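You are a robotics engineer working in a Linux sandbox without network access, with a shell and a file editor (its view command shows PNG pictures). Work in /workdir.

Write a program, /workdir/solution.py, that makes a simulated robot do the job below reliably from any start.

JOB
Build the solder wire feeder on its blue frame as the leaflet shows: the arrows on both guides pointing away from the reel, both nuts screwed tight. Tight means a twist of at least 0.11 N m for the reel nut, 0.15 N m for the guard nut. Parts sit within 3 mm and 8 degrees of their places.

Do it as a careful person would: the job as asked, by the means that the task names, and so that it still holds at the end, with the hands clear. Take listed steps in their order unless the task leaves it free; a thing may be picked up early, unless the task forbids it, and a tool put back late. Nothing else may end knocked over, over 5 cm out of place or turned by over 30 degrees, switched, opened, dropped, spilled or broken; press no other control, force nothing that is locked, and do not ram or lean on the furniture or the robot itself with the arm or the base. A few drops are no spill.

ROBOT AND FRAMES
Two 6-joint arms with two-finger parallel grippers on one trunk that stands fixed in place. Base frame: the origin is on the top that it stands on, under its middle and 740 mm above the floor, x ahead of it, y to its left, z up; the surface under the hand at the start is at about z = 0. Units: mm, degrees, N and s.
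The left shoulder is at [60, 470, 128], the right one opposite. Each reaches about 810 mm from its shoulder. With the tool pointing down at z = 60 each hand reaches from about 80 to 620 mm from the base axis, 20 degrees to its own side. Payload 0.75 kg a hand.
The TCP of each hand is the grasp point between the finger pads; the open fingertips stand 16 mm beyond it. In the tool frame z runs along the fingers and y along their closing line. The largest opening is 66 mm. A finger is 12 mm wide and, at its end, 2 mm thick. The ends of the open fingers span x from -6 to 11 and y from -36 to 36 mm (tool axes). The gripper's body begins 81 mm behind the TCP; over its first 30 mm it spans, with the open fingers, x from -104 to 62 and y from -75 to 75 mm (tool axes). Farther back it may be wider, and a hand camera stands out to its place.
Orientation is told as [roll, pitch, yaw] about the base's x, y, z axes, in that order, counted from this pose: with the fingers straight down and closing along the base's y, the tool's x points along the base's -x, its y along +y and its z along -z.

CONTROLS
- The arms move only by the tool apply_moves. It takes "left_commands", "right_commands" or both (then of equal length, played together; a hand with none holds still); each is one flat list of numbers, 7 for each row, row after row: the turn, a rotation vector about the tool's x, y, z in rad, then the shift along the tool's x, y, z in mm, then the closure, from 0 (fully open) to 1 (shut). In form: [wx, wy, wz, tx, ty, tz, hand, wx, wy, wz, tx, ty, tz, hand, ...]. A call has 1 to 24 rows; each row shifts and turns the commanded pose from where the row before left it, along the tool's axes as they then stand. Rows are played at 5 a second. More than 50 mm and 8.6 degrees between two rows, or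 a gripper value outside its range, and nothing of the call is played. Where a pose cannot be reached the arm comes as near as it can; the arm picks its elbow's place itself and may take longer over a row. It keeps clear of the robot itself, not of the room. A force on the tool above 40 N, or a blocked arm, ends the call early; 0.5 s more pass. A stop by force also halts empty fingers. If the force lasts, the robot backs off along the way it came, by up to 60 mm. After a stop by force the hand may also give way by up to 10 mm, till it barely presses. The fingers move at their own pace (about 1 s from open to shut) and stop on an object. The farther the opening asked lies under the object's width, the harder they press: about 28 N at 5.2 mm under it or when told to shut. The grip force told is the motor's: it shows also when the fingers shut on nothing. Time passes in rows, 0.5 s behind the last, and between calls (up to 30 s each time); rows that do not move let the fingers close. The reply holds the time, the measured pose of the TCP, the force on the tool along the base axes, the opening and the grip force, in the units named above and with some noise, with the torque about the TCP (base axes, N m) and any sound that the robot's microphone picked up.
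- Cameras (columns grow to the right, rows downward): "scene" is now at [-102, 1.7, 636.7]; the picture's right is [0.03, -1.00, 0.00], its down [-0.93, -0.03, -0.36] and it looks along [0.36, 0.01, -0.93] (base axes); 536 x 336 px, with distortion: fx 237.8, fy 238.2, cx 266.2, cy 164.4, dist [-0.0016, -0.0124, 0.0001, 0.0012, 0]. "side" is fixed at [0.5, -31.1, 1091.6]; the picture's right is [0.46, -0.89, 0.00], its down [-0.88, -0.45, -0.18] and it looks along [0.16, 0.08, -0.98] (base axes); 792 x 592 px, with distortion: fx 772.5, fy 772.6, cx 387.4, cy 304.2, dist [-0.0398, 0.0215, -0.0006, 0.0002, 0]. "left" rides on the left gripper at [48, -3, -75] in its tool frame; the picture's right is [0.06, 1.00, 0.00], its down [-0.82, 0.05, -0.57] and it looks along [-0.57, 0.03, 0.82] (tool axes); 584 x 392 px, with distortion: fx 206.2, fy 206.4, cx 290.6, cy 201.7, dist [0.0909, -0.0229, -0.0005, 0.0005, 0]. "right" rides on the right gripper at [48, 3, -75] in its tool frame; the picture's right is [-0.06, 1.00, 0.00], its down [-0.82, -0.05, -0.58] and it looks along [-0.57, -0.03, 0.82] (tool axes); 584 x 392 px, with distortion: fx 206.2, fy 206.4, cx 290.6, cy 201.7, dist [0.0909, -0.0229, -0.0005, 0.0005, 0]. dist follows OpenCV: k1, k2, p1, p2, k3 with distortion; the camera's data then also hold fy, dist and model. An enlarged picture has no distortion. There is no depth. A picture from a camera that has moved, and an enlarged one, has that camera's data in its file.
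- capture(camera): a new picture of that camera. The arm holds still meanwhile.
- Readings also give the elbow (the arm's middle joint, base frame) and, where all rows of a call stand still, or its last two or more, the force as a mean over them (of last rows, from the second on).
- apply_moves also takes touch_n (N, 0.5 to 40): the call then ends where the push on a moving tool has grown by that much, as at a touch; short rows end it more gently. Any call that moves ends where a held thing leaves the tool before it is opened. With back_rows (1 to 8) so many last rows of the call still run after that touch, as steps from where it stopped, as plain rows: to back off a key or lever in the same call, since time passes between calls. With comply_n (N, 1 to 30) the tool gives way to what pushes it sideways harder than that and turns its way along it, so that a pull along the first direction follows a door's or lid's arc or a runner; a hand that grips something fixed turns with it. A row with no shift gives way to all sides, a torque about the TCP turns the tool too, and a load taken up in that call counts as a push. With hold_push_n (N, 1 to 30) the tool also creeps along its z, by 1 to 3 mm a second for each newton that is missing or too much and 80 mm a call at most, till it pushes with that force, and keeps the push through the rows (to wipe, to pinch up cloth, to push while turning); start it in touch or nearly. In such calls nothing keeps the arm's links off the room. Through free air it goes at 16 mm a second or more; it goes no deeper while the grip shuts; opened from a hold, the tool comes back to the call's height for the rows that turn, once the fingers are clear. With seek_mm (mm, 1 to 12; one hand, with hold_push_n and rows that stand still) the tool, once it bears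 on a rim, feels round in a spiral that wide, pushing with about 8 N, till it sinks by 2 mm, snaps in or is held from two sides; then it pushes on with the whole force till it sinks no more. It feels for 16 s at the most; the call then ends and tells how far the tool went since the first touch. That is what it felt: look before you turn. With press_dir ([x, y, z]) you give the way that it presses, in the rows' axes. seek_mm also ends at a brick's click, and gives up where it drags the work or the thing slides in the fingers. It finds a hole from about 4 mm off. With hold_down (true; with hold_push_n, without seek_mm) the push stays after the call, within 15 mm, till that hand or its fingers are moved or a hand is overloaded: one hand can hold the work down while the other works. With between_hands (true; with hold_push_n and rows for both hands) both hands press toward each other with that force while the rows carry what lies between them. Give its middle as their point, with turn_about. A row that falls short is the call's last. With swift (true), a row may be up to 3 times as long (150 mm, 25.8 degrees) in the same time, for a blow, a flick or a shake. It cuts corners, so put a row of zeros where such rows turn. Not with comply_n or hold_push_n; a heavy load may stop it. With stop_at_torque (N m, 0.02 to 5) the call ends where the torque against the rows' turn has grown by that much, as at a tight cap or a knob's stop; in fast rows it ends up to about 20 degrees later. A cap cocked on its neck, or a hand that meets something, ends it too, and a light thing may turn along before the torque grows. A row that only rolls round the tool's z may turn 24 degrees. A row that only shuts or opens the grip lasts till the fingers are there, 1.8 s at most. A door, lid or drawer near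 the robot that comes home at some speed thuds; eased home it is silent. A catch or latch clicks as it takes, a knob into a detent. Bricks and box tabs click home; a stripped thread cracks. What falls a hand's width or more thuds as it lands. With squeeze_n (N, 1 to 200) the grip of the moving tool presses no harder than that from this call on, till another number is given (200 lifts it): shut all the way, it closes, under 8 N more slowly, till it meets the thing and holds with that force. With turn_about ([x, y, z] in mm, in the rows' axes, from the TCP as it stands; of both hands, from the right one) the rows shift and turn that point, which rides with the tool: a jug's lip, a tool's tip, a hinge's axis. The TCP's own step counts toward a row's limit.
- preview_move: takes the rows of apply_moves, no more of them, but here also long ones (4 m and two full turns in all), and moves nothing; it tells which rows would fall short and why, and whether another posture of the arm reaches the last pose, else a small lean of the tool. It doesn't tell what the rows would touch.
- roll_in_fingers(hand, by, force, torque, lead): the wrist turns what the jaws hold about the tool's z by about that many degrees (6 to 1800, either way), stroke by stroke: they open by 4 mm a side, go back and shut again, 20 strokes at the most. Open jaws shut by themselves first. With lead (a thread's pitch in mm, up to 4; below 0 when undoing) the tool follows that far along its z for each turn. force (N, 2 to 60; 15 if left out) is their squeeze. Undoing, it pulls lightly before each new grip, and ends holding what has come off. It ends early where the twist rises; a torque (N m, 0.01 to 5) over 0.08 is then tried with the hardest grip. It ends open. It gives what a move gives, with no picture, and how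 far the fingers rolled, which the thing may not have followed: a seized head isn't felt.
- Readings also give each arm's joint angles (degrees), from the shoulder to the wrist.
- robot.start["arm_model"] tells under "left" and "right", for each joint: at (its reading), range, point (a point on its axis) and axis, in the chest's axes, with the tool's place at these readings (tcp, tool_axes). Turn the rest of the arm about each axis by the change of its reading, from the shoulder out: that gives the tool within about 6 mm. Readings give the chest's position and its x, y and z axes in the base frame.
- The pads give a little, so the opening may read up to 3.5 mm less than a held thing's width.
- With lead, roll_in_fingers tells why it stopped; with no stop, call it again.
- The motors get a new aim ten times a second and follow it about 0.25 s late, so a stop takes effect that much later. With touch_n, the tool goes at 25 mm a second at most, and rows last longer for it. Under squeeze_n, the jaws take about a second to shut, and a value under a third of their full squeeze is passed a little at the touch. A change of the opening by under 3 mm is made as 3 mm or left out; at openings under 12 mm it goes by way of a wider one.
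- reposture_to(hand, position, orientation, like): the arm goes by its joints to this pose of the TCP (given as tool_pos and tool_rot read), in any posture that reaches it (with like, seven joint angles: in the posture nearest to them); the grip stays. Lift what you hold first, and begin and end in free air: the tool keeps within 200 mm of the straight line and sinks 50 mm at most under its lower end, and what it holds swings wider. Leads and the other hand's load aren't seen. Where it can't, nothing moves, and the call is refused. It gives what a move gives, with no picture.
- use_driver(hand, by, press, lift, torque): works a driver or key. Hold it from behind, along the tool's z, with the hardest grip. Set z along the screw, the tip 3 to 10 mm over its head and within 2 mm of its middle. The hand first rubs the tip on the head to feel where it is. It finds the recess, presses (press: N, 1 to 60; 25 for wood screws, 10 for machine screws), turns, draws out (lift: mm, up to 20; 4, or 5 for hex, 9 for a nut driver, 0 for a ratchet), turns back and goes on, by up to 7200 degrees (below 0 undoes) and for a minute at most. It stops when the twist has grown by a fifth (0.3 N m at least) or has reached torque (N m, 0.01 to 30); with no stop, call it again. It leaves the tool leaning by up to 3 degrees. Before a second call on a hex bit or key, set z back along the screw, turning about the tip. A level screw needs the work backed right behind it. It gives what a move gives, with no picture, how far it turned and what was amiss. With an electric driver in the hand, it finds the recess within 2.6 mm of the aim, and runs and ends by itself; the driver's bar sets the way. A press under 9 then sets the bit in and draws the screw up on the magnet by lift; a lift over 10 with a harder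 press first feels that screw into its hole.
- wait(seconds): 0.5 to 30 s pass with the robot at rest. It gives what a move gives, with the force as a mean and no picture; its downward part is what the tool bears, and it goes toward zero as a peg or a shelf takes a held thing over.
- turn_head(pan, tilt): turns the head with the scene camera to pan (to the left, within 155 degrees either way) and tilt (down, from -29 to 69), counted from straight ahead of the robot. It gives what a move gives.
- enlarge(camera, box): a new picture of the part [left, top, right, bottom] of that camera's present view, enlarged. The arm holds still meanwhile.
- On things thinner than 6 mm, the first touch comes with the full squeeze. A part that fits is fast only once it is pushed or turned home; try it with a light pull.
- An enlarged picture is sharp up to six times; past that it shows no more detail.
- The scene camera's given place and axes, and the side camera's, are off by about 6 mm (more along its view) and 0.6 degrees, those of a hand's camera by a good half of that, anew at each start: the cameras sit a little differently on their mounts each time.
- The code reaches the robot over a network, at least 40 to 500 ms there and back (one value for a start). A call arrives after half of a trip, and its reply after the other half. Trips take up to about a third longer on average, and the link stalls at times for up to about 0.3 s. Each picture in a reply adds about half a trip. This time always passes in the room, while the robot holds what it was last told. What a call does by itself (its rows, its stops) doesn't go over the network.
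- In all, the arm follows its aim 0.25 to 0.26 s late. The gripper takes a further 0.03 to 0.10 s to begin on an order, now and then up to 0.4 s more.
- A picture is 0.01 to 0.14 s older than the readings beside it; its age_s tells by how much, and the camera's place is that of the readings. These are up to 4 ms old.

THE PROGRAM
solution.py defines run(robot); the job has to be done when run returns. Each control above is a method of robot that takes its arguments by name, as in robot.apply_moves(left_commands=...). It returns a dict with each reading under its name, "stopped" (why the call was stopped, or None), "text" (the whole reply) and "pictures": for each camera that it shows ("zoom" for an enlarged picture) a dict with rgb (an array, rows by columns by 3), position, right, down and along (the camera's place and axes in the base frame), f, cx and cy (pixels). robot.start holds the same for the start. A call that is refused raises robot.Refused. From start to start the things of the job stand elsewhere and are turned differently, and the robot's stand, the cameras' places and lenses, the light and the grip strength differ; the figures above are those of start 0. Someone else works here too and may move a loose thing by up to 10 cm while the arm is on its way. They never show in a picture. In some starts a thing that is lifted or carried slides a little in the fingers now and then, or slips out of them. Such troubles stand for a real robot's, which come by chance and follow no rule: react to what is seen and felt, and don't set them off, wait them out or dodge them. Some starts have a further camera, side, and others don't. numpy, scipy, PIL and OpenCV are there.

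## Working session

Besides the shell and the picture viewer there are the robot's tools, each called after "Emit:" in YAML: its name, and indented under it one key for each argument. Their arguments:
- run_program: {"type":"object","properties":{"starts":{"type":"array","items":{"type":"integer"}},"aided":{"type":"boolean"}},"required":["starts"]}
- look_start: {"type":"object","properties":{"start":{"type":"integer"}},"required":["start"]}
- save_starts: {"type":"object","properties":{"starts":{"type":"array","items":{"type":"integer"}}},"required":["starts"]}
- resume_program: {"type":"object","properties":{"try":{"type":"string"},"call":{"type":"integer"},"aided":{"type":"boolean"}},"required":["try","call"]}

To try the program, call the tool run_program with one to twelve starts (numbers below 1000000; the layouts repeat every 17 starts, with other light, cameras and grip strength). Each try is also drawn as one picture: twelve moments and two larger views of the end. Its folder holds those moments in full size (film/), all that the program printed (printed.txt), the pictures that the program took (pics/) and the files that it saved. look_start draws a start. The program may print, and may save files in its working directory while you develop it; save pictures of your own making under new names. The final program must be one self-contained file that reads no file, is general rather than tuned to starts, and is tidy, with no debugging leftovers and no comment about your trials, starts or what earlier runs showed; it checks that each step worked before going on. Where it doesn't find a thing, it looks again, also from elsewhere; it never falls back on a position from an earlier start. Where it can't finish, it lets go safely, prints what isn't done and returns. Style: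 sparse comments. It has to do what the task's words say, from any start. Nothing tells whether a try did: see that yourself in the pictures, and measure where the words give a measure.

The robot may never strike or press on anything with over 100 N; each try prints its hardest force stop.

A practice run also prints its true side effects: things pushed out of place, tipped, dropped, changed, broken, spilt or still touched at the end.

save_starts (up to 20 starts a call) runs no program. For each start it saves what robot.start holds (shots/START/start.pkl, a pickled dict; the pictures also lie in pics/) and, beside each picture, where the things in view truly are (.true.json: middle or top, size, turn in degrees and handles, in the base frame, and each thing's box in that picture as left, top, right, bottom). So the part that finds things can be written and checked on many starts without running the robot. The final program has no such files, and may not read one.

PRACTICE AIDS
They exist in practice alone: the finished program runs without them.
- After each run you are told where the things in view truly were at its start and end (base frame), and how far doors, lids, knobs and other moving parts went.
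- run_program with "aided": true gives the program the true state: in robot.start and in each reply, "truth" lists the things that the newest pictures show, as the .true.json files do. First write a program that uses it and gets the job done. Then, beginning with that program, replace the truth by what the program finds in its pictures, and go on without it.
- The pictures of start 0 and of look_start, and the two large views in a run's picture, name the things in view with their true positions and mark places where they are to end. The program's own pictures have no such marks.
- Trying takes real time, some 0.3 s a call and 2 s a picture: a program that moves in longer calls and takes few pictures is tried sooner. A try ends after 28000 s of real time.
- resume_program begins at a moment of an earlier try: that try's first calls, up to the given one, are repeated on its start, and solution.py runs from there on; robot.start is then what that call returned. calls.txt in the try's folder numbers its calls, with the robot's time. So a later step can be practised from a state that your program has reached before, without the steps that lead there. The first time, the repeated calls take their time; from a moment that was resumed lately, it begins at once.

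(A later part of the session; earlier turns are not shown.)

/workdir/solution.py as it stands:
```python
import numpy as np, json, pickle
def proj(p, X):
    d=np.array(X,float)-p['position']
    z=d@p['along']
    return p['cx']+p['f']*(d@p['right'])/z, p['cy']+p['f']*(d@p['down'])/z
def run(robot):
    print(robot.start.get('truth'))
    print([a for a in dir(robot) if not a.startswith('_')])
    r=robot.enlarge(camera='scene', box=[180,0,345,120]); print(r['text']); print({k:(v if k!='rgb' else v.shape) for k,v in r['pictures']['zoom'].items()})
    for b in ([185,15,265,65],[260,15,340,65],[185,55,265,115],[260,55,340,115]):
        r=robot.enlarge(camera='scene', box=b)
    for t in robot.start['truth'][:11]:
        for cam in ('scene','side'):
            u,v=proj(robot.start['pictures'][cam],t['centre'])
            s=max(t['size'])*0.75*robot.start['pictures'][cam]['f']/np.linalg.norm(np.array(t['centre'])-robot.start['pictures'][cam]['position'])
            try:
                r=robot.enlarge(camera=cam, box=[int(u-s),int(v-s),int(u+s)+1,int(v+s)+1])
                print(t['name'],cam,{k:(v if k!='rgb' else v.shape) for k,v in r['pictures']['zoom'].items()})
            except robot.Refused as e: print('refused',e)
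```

```bash
cd /workdir; ls runs/*/ runs/*/pics | head -100; head -c 6000 runs/002_start7/printed.txt; cat runs/002_start7/calls.txt | head
```

```text
runs/002_start7/:
calls.txt
film
film.png
pics
printed.txt
solution.py

runs/002_start7/pics:
000_left.json
000_left.png
000_right.json
000_right.png
000_scene.json
000_scene.png
000_side.json
000_side.png
001_zoom.json
001_zoom.png
002_zoom.json
002_zoom.png
003_zoom.json
003_zoom.png
004_zoom.json
004_zoom.png
005_zoom.json
005_zoom.png
006_zoom.json
006_zoom.png
007_zoom.json
007_zoom.png
008_zoom.json
008_zoom.png
009_zoom.json
009_zoom.png
010_zoom.json
010_zoom.png
011_zoom.json
011_zoom.png
012_zoom.json
012_zoom.png
013_zoom.json
013_zoom.png
014_zoom.json
014_zoom.png
015_zoom.json
015_zoom.png
016_zoom.json
016_zoom.png
018_zoom.json
018_zoom.png
019_zoom.json
019_zoom.png
020_zoom.json
020_zoom.png
021_zoom.json
021_zoom.png
022_zoom.json
022_zoom.png
023_zoom.json
023_zoom.png
024_zoom.json
024_zoom.png
025_zoom.json
025_zoom.png
026_zoom.json
026_zoom.png
027_zoom.json
027_zoom.png
028_zoom.json
028_zoom.png
[{'name': 'feeder frame', 'centre': [280.0, -31.0, 46.0], 'size': [204.0, 116.0, 91.0], 'yaw': 85.0, 'tilt': 0, 'foot_top_z': [0.0, 91.0]}, {'name': 'cork brake disc', 'centre': [78.0, 299.0, 6.0], 'size': [42.0, 42.0, 11.0], 'yaw': 142.0, 'tilt': 0, 'foot_top_z': [0.0, 11.0]}, {'name': 'wire reel', 'centre': [91.0, 51.0, 18.0], 'size': [54.0, 54.0, 36.0], 'yaw': 3.0, 'tilt': 0, 'foot_top_z': [0.0, 36.0]}, {'name': 'pinch lever', 'centre': [377.0, 320.0, 13.0], 'size': [104.0, 49.0, 26.0], 'yaw': 59.0, 'tilt': 0, 'foot_top_z': [0.0, 26.0]}, {'name': 'drive roller', 'centre': [120.0, -172.0, 8.0], 'size': [26.0, 26.0, 16.0], 'yaw': 111.0, 'tilt': 0, 'foot_top_z': [0.0, 16.0]}, {'name': 'pinch roller', 'centre':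 [139.0, -71.0, 8.0], 'size': [26.0, 26.0, 16.0], 'yaw': -16.0, 'tilt': 0, 'foot_top_z': [0.0, 16.0]}, {'name': 'inlet guide', 'centre': [265.0, 129.0, 14.0], 'size': [28.0, 30.0, 28.0], 'yaw': 104.0, 'tilt': 0, 'foot_top_z': [0.0, 28.0]}, {'name': 'outlet guide', 'centre': [292.0, -238.0, 14.0], 'size': [41.0, 30.0, 28.0], 'yaw': -33.0, 'tilt': 0, 'foot_top_z': [0.0, 28.0]}, {'name': 'roller guard', 'centre': [362.0, -356.0, 7.0], 'size': [76.0, 85.0, 14.0], 'yaw': -172.0, 'tilt': 0, 'foot_top_z': [0.0, 14.0]}, {'name': 'reel nut', 'centre': [178.0, 185.0, 10.0], 'size': [34.0, 34.0, 20.0], 'yaw': 32.0, 'tilt': 0, 'foot_top_z': [0.0, 20.0]}, {'name': 'guard nut', 'centre': [197.0, -250.0, 10.0], 'size': [26.0, 26.0, 19.0], 'yaw': 84.0, 'tilt': 0, 'foot_top_z': [0.0, 19.0]}, {'name': 'corner bracket', 'centre': [517.0, 458.0, 22.0], 'size': [36.0, 28.0, 36.0], 'yaw': -89.0, 'tilt': 0, 'foot_top_z': [4.0, 40.0]}, {'name': 'corner bracket', 'centre': [517.0, 510.0, 22.0], 'size': [36.0, 28.0, 36.0], 'yaw': -93.0, 'tilt': 0, 'foot_top_z': [4.0, 40.0]}, {'name': 'corner bracket', 'centre': [518.0, 404.0, 22.0], 'size': [36.0, 28.0, 36.0], 'yaw': -92.0, 'tilt': 0, 'foot_top_z': [4.0, 40.0]}, {'name': 'spare bracket bin', 'centre': [540.0, 460.0, 35.0], 'size': [192.0, 132.0, 70.0], 'yaw': -88.0, 'tilt': 0, 'foot_top_z': [0.0, 70.0]}, {'name': 'corner bracket', 'centre': [560.0, 462.0, 22.0], 'size': [36.0, 28.0, 36.0], 'yaw': -85.0, 'tilt': 0, 'foot_top_z': [4.0, 40.0]}]
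['Refused', 'start']
2.74 times; it has an f, cx and cy of its own
{'position': array([-97.4,  -1.4, 640.3]), 'right': array([-0.0221, -0.9998,  0.    ]), 'down': array([-0.9089,  0.0201, -0.4165]), 'along': array([ 0.4164, -0.0092, -0.9091]), 'f': 624.9, 'cx': 278.9, 'cy': 453.0, 'age_s': 0.044, 'rgb': (332, 536, 3)}
feeder frame scene {'position': array([-97.4,  -1.4, 640.3]), 'right': array([-0.0221, -0.9998,  0.    ]), 'down': array([-0.9089,  0.0201, -0.4165]), 'along': array([ 0.4164, -0.0092, -0.9091]), 'f': 757.6, 'cx': 245.6, 'cy': 270.1, 'age_s': 0.04, 'rgb': (332, 536, 3)}
feeder frame side {'position': array([ -87.2,   49.2, 1119. ]), 'right': array([ 0.0444, -0.999 ,  0.    ]), 'down': array([-0.9782, -0.0435, -0.2029]), 'along': array([ 0.2027,  0.009 , -0.9792]), 'f': 2160.3, 'cx': 210.8, 'cy': 560.4, 'age_s': 0.059, 'rgb': (588, 792, 3)}
cork brake disc scene {'position': array([-97.4,  -1.4, 640.3]), 'right': array([-0.0221, -0.9998,  0.    ]), 'down': array([-0.9089,  0.0201, -0.4165]), 'along': array([ 0.4164, -0.0092, -0.9091]), 'f': 3266.2, 'cx': 1807.6, 'cy': -394.4, 'age_s': 0.024, 'rgb': (332, 536, 3)}
cork brake disc side {'position': array([ -87.2,   49.2, 1119. ]), 'right': array([ 0.0444, -0.999 ,  0.    ]), 'down': array([-0.9782, -0.0435, -0.2029]), 'along': array([ 0.2027,  0.009 , -0.9792]), 'f': 10596.8, 'cx': 2685.0, 'cy': -208.6, 'age_s': 0.076, 'rgb': (588, 792, 3)}
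wire reel scene {'position': array([-97.4,  -1.4, 640.3]), 'right': array([-0.0221, -0.9998,  0.    ]), 'down': array([-0.9089,  0.0201, -0.4165]), 'along': array([ 0.4164, -0.0092, -0.9091]), 'f': 2527.4, 'cx': 486.1, 'cy': -183.8, 'age_s': 0.047, 'rgb': (332, 536, 3)}
wire reel side {'position': array([ -87.2,   49.2, 1119. ]), 'right': array([ 0.0444, -0.999 ,  0.    ]), 'down': array([-0.9782, -0.0435, -0.2029]), 'along': array([ 0.2027,  0.009 , -0.9792]), 'f': 7960.5, 'cx': 355.6, 'cy': -54.2, 'age_s': 0.066, 'rgb': (588, 792, 3)}
pinch lever scene {'position': array([-97.4,  -1.4, 640.3]), 'right': array([-0.0221, -0.9998,  0.    ]), 'down': array([-0.9089,  0.0201, -0.4165]), 'along': array([ 0.4164, -0.0092, -0.9091]), 'f': 1750.9, 'cx': 1028.3, 'cy': 541.7, 'age_s': 0.048, 'rgb': (332, 536, 3)}
pinch lever side {'position': array([ -87.2,   49.2, 1119. ]), 'right': array([ 0.0444, -0.999 ,  0.    ]), 'down': array([-0.9782, -0.0435, -0.2029]), 'along': array([ 0.2027,  0.009 , -0.9792]), 'f': 4562.5, 'cx': 1367.1, 'cy': 1230.6, 'age_s': 0.066, 'rgb': (588, 792, 3)}
drive roller scene {'position': array([-97.4,  -1.4, 640.3]), 'right': array([-0.0221, -0.9998,  0.    ]), 'down': array([-0.9089,  0.0201, -0.4165]), 'along': array([ 0.4164, -0.0092, -0.9091]), 'f': 3266.2, 'cx': -544.4, 'cy': -142.4, 'age_s': 0.041, 'rgb': (332, 536, 3)}
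drive roller side {'position': array([ -87.2,   49.2, 1119. ]), 'right': array([ 0.0444, -0.999 ,  0.    ]), 'down': array([-0.9782, -0.0435, -0.2029]), 'along': array([ 0.2027,  0.009 , -0.9792]), 'f': 10712.0, 'cx': -1798.1, 'cy': -15.4, 'age_s': 0.05, 'rgb': (588, 792, 3)}
pinch roller scene {'position': array([-97.4,  -1.4, 640.3]), 'right': array([-0.0221, -0.9998,  0.    ]), 'down': array([-0.9089,  0.0201, -0.4165]), 'along': array([ 0.4164, -0.0092, -0.9091]), 'f': 3266.2, 'cx': -44.1, 'cy': -56.9, 'age_s': 0.024, 'rgb': (332, 536, 3)}
pinch roller side {'position': array([ -87.2,   49.2, 1119. ]), 'right': array([ 0.0444, -0.999 ,  0.    ]), 'down': array([-0.9782, -0.0435, -0.2029]), 'along': array([ 0.2027,  0.009 , -0.9792]), 'f': 10712.0, 'cx': -836.8, 'cy': 205.6, 'age_s': 0.107, 'rgb': (588, 792, 3)}
inlet guide scene {'position': array([-97.4,  -1.4, 640.3]), 'right': array([-0.0221, -0.9998,  0.    ]), 'down': array([-0.9089,  0.0201, -0.4165]), 'along': array([ 0.411 0.2 s enlarge
2 0.5 s enlarge
3 0.8 s enlarge
4 1.2 s enlarge
5 1.5 s enlarge
6 1.8 s enlarge
7 2.1 s enlarge
8 2.5 s enlarge
9 2.8 s enlarge
10 3.1 s enlarge
```

```bash
cd /workdir; mkdir -p tools; cat > tools/mont.py <<'EOF'
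import sys
from PIL import Image, ImageDraw
def mont(files,out,cols=3,scale=1.0,label=True):
    ims=[Image.open(f).convert('RGB') if isinstance(f,str) else Image.fromarray(f) for f in files]
    w=int(max(i.width for i in ims)*scale);h=int(max(i.height for i in ims)*scale)
    rows=(len(ims)+cols-1)//cols
    W=Image.new('RGB',(w*cols,h*rows))
    for k,(im,f) in enumerate(zip(ims,files)):
        s=min(w/im.width,h/im.height)
        im=im.resize((int(im.width*s),int(im.height*s)),Image.LANCZOS)
        if label and isinstance(f,str): ImageDraw.Draw(im).text((3,3),f.split('/')[-1],fill=(255,255,0))
        W.paste(im,((k%cols)*w,(k//cols)*h))
    W.save(out)
if __name__=='__main__':
    mont(sys.argv[4:],sys.argv[1],int(sys.argv[2]),float(sys.argv[3]))
EOF
P=runs/002_start7/pics; python3 tools/mont.py /tmp/a.png 2 1.7 $P/002_zoom.png $P/003_zoom.png $P/004_zoom.png $P/005_zoom.png; python3 tools/mont.py /tmp/b.png 4 0.6 $P/0{06,07,08,09,10,11,12,13,14,15,16,18}_zoom.png;  python3 tools/mont.py /tmp/c.png 4 0.6 $P/0{19,20,21,22,23,24,25,26,27,28}_zoom.png
```

```text
(no output)
```

View /tmp/a.png

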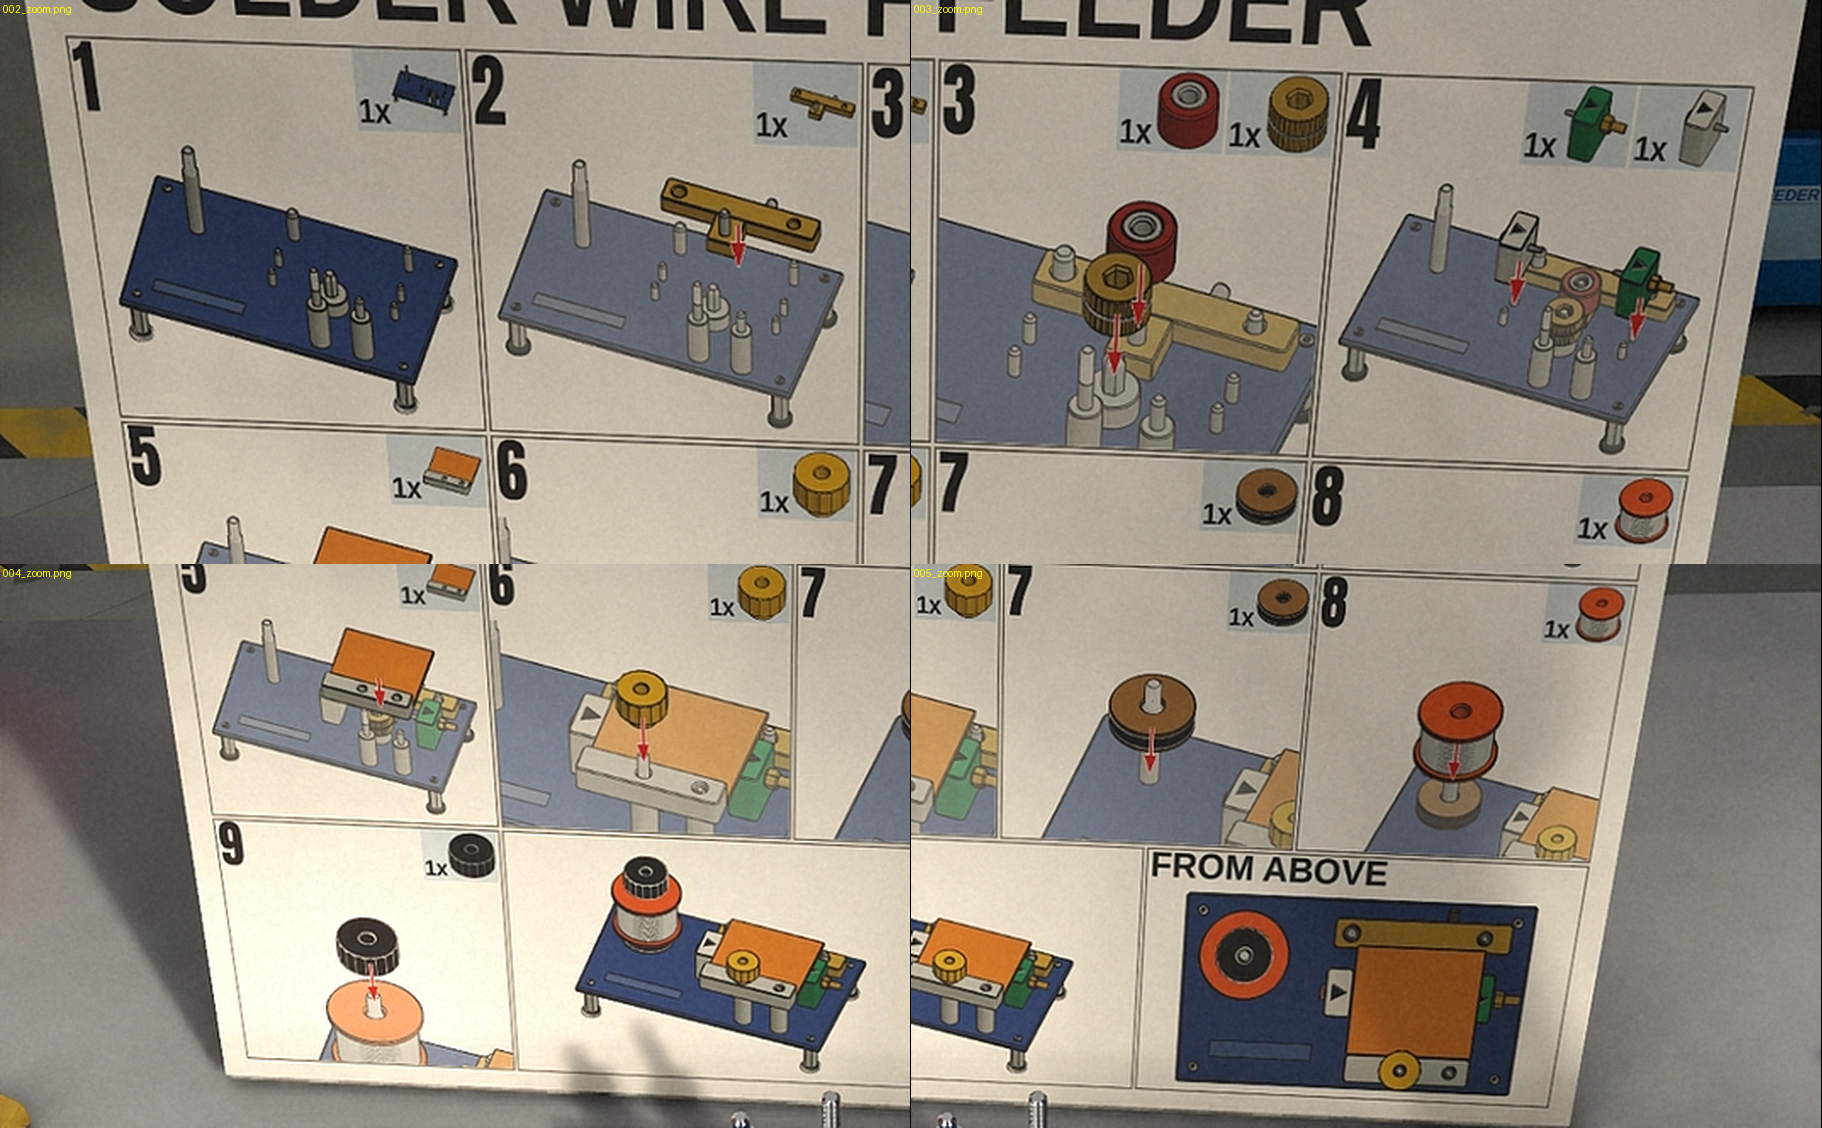

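View /tmp/b.png

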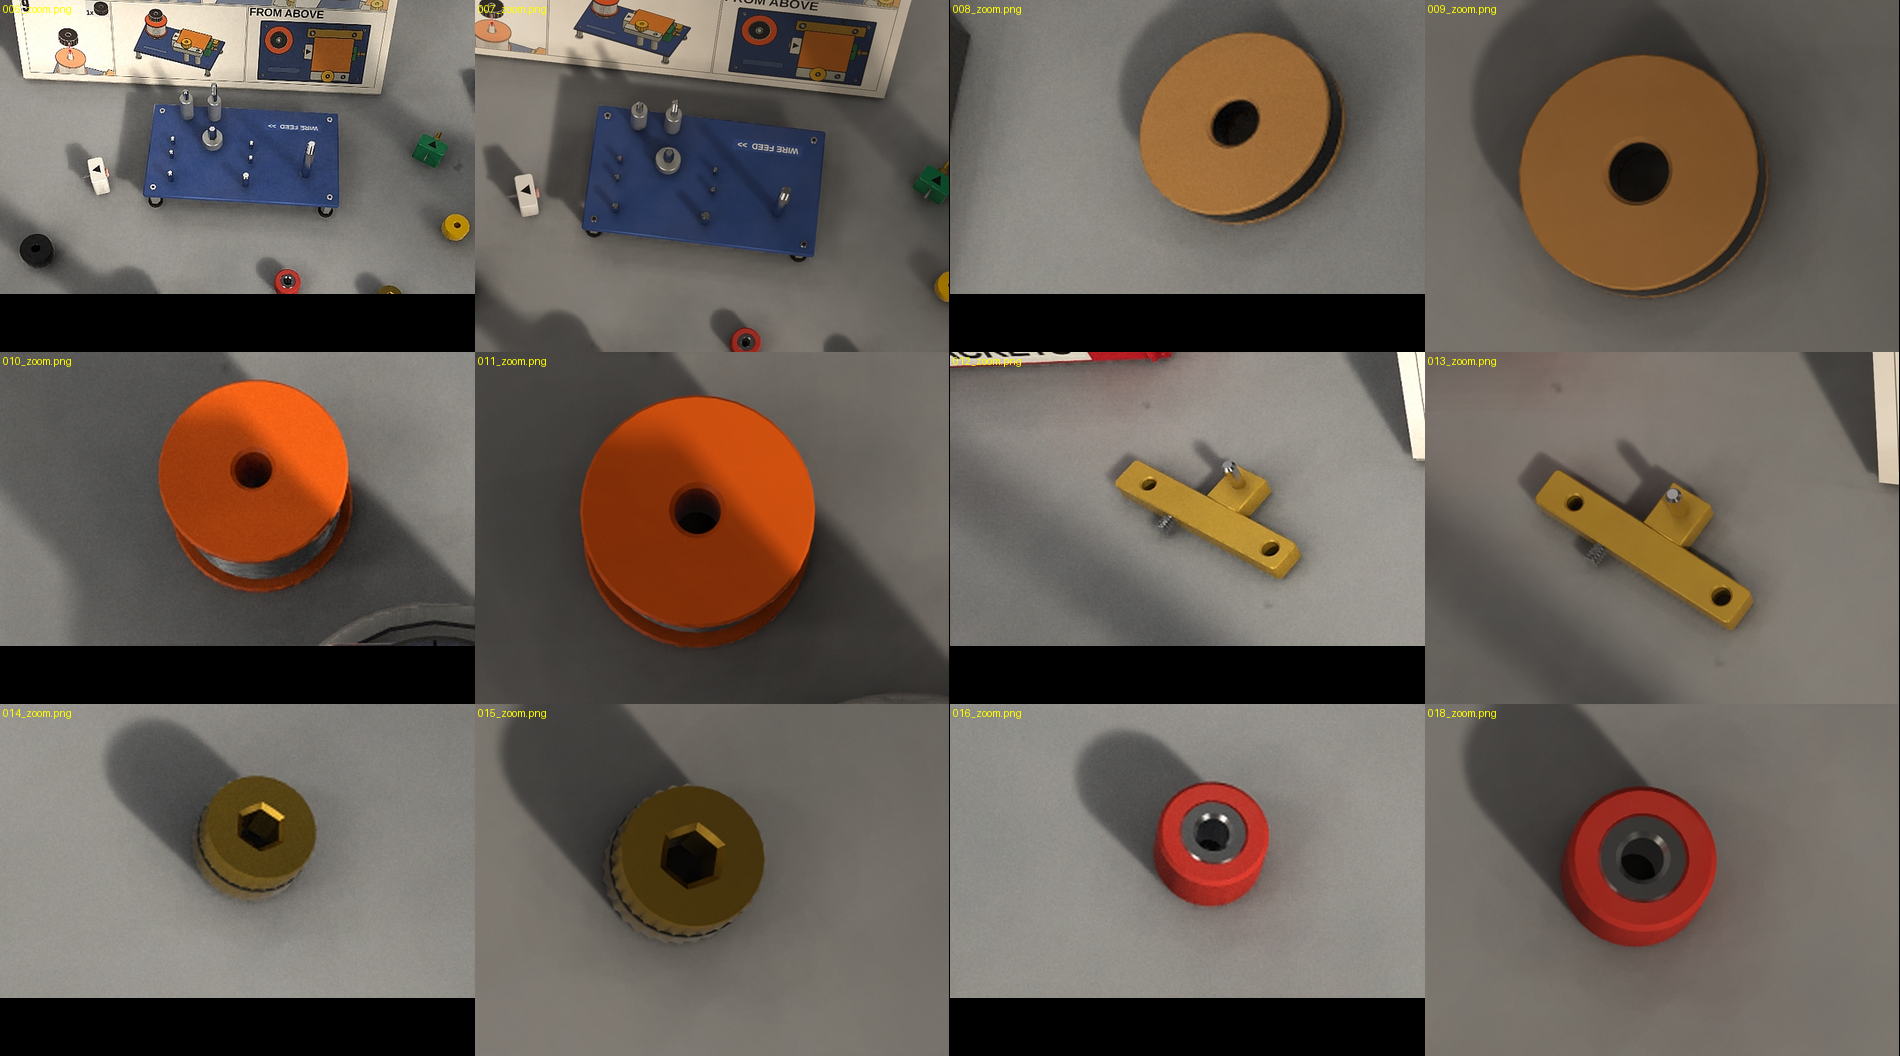

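View /tmp/c.png

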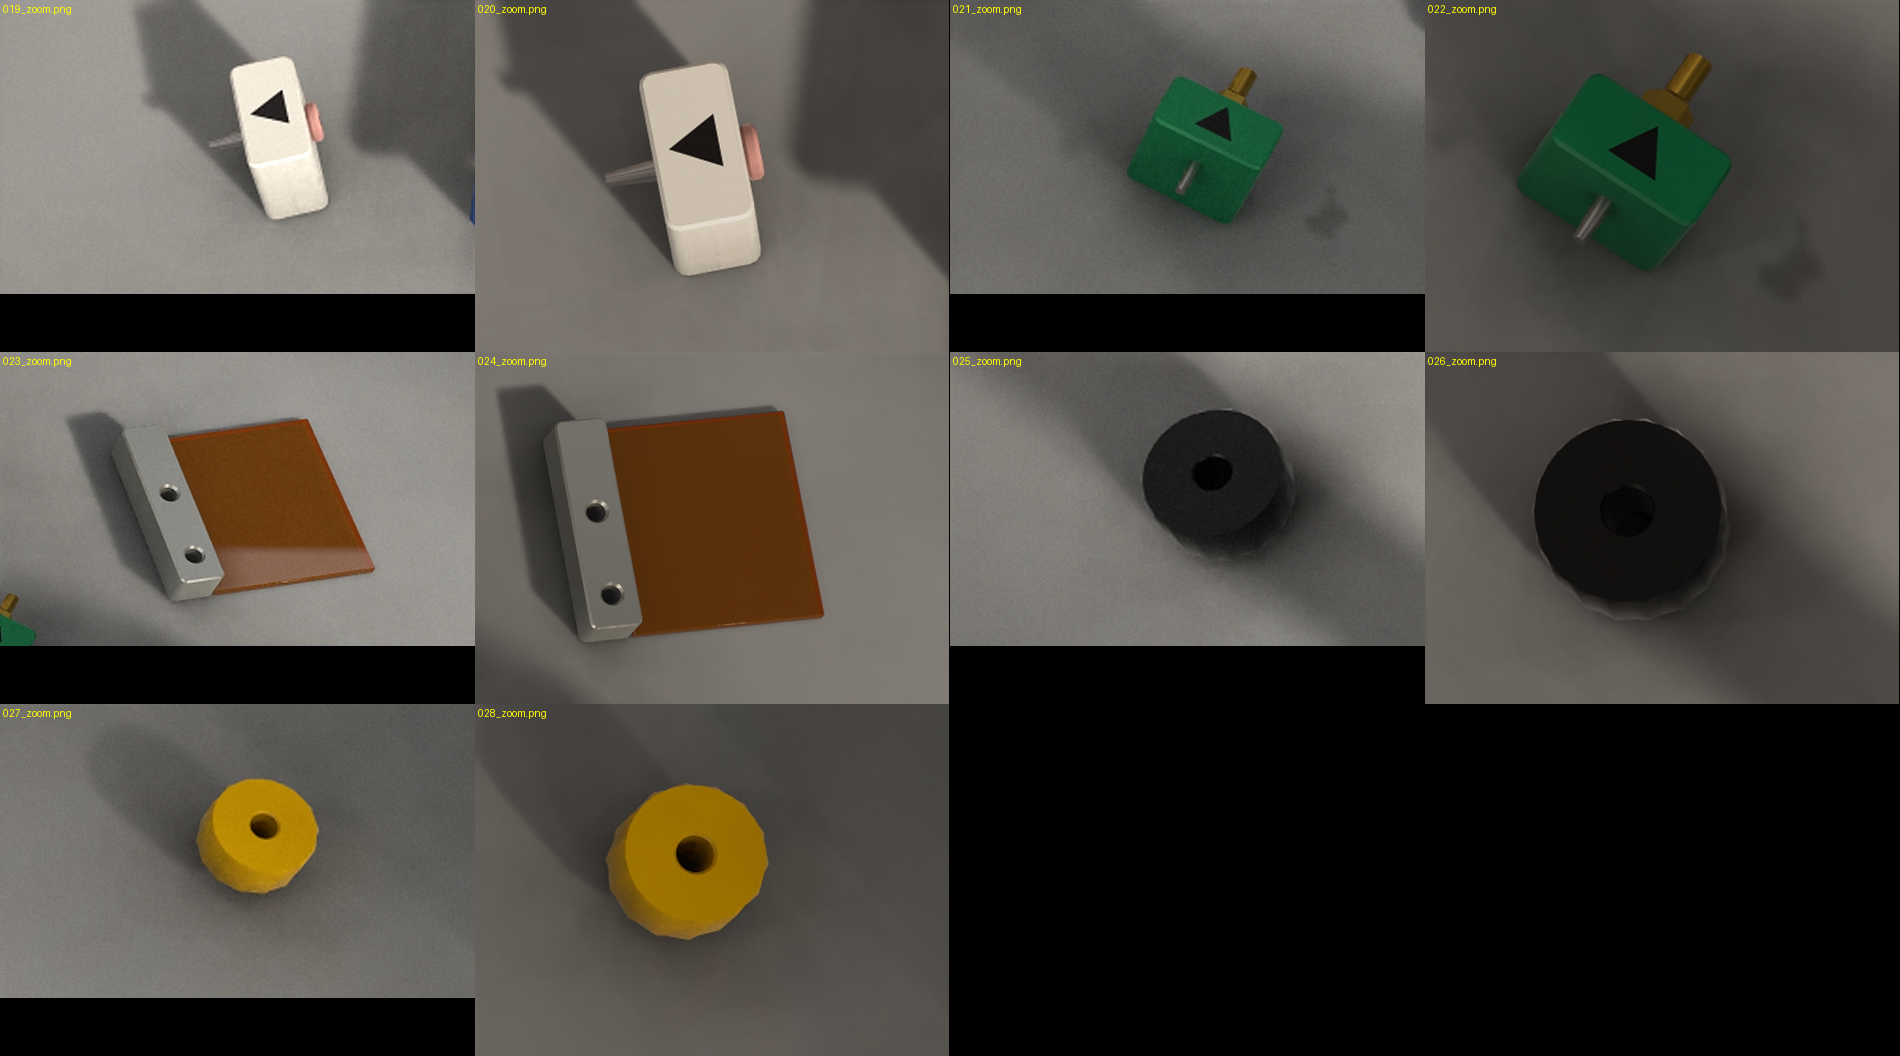

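```bash
cd /workdir; mkdir -p exp; cat > exp/base.py <<'EOF'
import numpy as np, json, pickle, time
from scipy.spatial.transform import Rotation as Rot
R0=np.diag([-1.,1,-1])
def rpy2R(r): return Rot.from_euler('xyz',r,degrees=True).as_matrix()@R0
def pose(rep,h): return np.array(rep[h+'_tool_pos'],float), rpy2R(rep[h+'_tool_rot'])
def rows_to(p0,Ra,p1,Rb,g,step=30.,astep=7.):
    rv=Rot.from_matrix(Ra.T@Rb).as_rotvec()
    n=max(1,int(np.ceil(max(np.linalg.norm(p1-p0)/step,np.degrees(np.linalg.norm(rv))/astep))))
    out=[];R=Ra
    for i in range(n):
        out.append(list(rv/n)+list(R.T@(p1-p0)/n)+[g])
        R=R@Rot.from_rotvec(rv/n).as_matrix()
    return out
class B:
    def __init__(s,robot): s.r=robot; s.last=robot.start; s.log=[]
    def rec(s,tag,rep):
        d={k:v for k,v in rep.items() if k!='pictures'}
        d['pictures']={c:{a:b for a,b in p.items() if a!='rgb'} for c,p in rep.get('pictures',{}).items()}
        s.log.append((tag,d))
        if 'left_tool_pos' in rep: s.last=rep
        return rep
    def play(s,h,rows,**kw):
        for i in range(0,len(rows),24):
            rep=s.rec('move',s.r.apply_moves(**{h+'_commands':[float(x) for r in rows[i:i+24] for x in r]},**kw))
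            if rep['stopped']: print('STOP',rep['stopped']);break
        return rep
    def go(s,h,p,R,g=0,**kw):
        p0,Ra=pose(s.last,h)
        return s.play(h,rows_to(p0,Ra,np.array(p,float),R,g),**kw)
    def show(s,h,tag=''):
        r=s.last; print(tag,r['time_s'],r[h+'_tool_pos'],r[h+'_tool_rot'],r[h+'_contact_force'],r[h+'_torque'],r[h+'_finger_gap'],r[h+'_finger_force'],r[h+'_joint angles'],list(r.get('pictures',{})))
    def save(s): pickle.dump(s.log,open('log.pkl','wb'))
EOF
cat exp/base.py - > solution.py <<'EOF'
def run(robot):
    b=B(robot); h='left'
    b.show(h,'start')
    t=time.time()
    r=b.play(h,[[0,0,0,0,0,0,0]]); print(r['text']); print(list(r)); print('real',time.time()-t)
    for i in range(3): b.play(h,[[0,0,0,0,0,0,0]]); b.show(h,'zero')
    b.go(h,[240,120,180],R0); b.show(h,'go')
    for i in range(3): b.play(h,[[0,0,0,0,0,0,0]]); b.show(h,'zero')
    for ax in range(3):
      for sg in (1,-1):
        for i in range(6):
            row=[0]*7; row[3+ax]=sg*1.0
            b.play(h,[row]); b.show(h,f'ax{ax} {sg}')
    print('real',time.time()-t)
    r=robot.preview_move(left_commands=[0,0,0,0,-300,0,0]); print(r)
    r=robot.preview_move(left_commands=[0,0,0,200,-100,100,0]); print(r)
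    r=robot.preview_move(left_commands=[0,0,1.5,0,0,0,0,0,0,1.5,0,0,0,0,0,0,1.5,0,0,0,0]); print(r)
    t=time.time()
    r=robot.capture(camera='left'); print(r['text'], list(r)); print('real',time.time()-t)
    r=robot.wait(seconds=1); print(r['text'])
    b.save()
EOF
```

```text
(no output)
```

Emit:
run_program:
  starts: [7]

```text
start 7: the program ran to its end; ended at 47 s after 49 calls; force stops 0; side effects: none; picture: runs/003_start7/film.png
truly, at the start (base frame, mm): feeder frame middle [280.0, -31.0, 46.0], turned 85.0 degrees; cork brake disc middle [78.0, 299.0, 6.0], turned 142.0 degrees; wire reel middle [91.0, 51.0, 18.0], turned 3.0 degrees; pinch lever middle [377.0, 320.0, 13.0], turned 59.0 degrees; drive roller middle [120.0, -172.0, 8.0], turned 111.0 degrees; pinch roller middle [139.0, -71.0, 8.0], turned -16.0 degrees; inlet guide middle [265.0, 129.0, 14.0], turned 104.0 degrees; outlet guide middle [292.0, -238.0, 14.0], turned -33.0 degrees; roller guard middle [362.0, -356.0, 7.0], turned -172.0 degrees; reel nut middle [178.0, 185.0, 10.0], turned 32.0 degrees; guard nut middle [197.0, -250.0, 10.0], turned 84.0 degrees; corner bracket middle [517.0, 458.0, 22.0], turned -89.0 degrees; corner bracket middle [517.0, 510.0, 22.0], turned -93.0 degrees; corner bracket middle [518.0, 404.0, 22.0], turned -92.0 degrees; spare bracket bin middle [540.0, 460.0, 35.0], turned -88.0 degrees; corner bracket middle [560.0, 462.0, 22.0], turned -85.0 degrees
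truly, at the end (base frame, mm): feeder frame middle [280.0, -31.0, 46.0], turned 85.0 degrees; cork brake disc middle [78.0, 299.0, 6.0], turned 142.0 degrees; wire reel middle [91.0, 51.0, 18.0], turned 3.0 degrees; pinch lever middle [377.0, 320.0, 13.0], turned 59.0 degrees; drive roller middle [120.0, -172.0, 8.0], turned 111.0 degrees; pinch roller middle [139.0, -71.0, 8.0], turned -16.0 degrees; inlet guide middle [265.0, 129.0, 14.0], turned 104.0 degrees; outlet guide middle [292.0, -238.0, 14.0], turned -33.0 degrees; roller guard middle [362.0, -356.0, 7.0], turned -172.0 degrees; reel nut middle [178.0, 185.0, 10.0], turned 32.0 degrees; guard nut middle [197.0, -250.0, 10.0], turned 84.0 degrees; leaflet middle [485.0, 8.0, 133.0], turned -94.0 degrees; terminal block middle [569.0, -398.0, 13.0], turned -95.0 degrees; corner bracket middle [518.0, 404.0, 22.0], turned -92.0 degrees
 0.0] 66.1 0.0 [62.8, 7.2, 0.0, 91.3, -0.6, 82.0, 62.6] []
ax2 -1 42.9 [240.5, 123.2, 174.0] [0.9, -0.2, -0.3] [-2.0, 3.9, -1.1] [-0.03, -0.01, -0.05] 66.1 0.0 [62.8, 7.2, 0.0, 91.3, -0.6, 82.2, 62.6] []
ax2 -1 43.8 [240.5, 123.2, 174.1] [0.9, -0.2, -0.3] [-1.5, 4.0, -1.9] [-0.05, -0.01, -0.01] 66.1 0.1 [62.8, 7.3, 0.0, 91.2, -0.6, 82.3, 62.6] []
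real 43.04278802871704
{'stopped': None, 'text': 'left hand would fall short: row 1 (row 1: the arm is stretched; short by 129.0 mm and 0.0 degrees; no clear posture reaches the last pose from here)', 'left hand would fall short': 'row 1 (row 1: the arm is stretched; short by 129.0 mm and 0.0 degrees; no clear posture reaches the last pose from here)', 'pictures': {}}
{'stopped': None, 'text': "left hand would fall short: row 1 (row 1: the arm would meet the robot's body; short by 10.0 mm and 0.0 degrees; no clear posture reaches the last pose from here; it does with the tool turned by [-15.0, 0.0, 0.0] degrees about the base axes)", 'left hand would fall short': "row 1 (row 1: the arm would meet the robot's body; short by 10.0 mm and 0.0 degrees; no clear posture reaches the last pose from here; it does with the tool turned by [-15.0, 0.0, 0.0] degrees about the base axes)", 'pictures': {}}
{'stopped': None, 'text': 'left hand would fall short: row 3 (row 3: joint 6 at its end (1 is at the shoulder); short by 2.0 mm and 19.0 degrees; another posture of the arm reaches the last pose)', 'left hand would fall short': 'row 3 (row 3: joint 6 at its end (1 is at the shoulder); short by 2.0 mm and 19.0 degrees; another posture of the arm reaches the last pose)', 'pictures': {}}
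taken ['stopped', 'text', 'taken', 'pictures']
real 1.222825527191162
time_s: 46.5
left_tool_pos: [240.6, 123.0, 174.5]
left_tool_rot: [0.9, -0.2, -0.3]
left_contact_force: [-1.4, 2.5, -2.6]
left_mean force: [-1.02, 2.59, -1.56]
left_torque: [-0.08, -0.02, -0.03]
left_finger_gap: 66.1
left_finger_force: 0.0
left_joint angles: [62.8, 7.3, 0.0, 91.2, -0.6, 82.3, 62.6]
left_elbow: [104.1, 384.1, 418.1]
right_tool_pos: [295.7, -296.9, 321.7]
right_tool_rot: [-0.8, 0.6, 0.1]
right_contact_force: [0.4, 0.7, -0.2]
right_mean force: [-0.02, 0.04, 0.11]
right_torque: [-0.02, 0.0, -0.01]
right_finger_gap: 66.1
right_finger_force: 0.0
right_joint angles: [36.5, -9.6, 0.0, 82.6, -0.2, 107.9, 36.3]
right_elbow: [67.0, -464.8, 433.9]
chest position: [0.0, -0.0, 128.0]
chest axes: [[1.0, 0.0, 0.0], [0.0, 1.0, 0.0], [0.0, 0.0, 1.0]]
head pan, tilt: [-1.3, 65.4]
```

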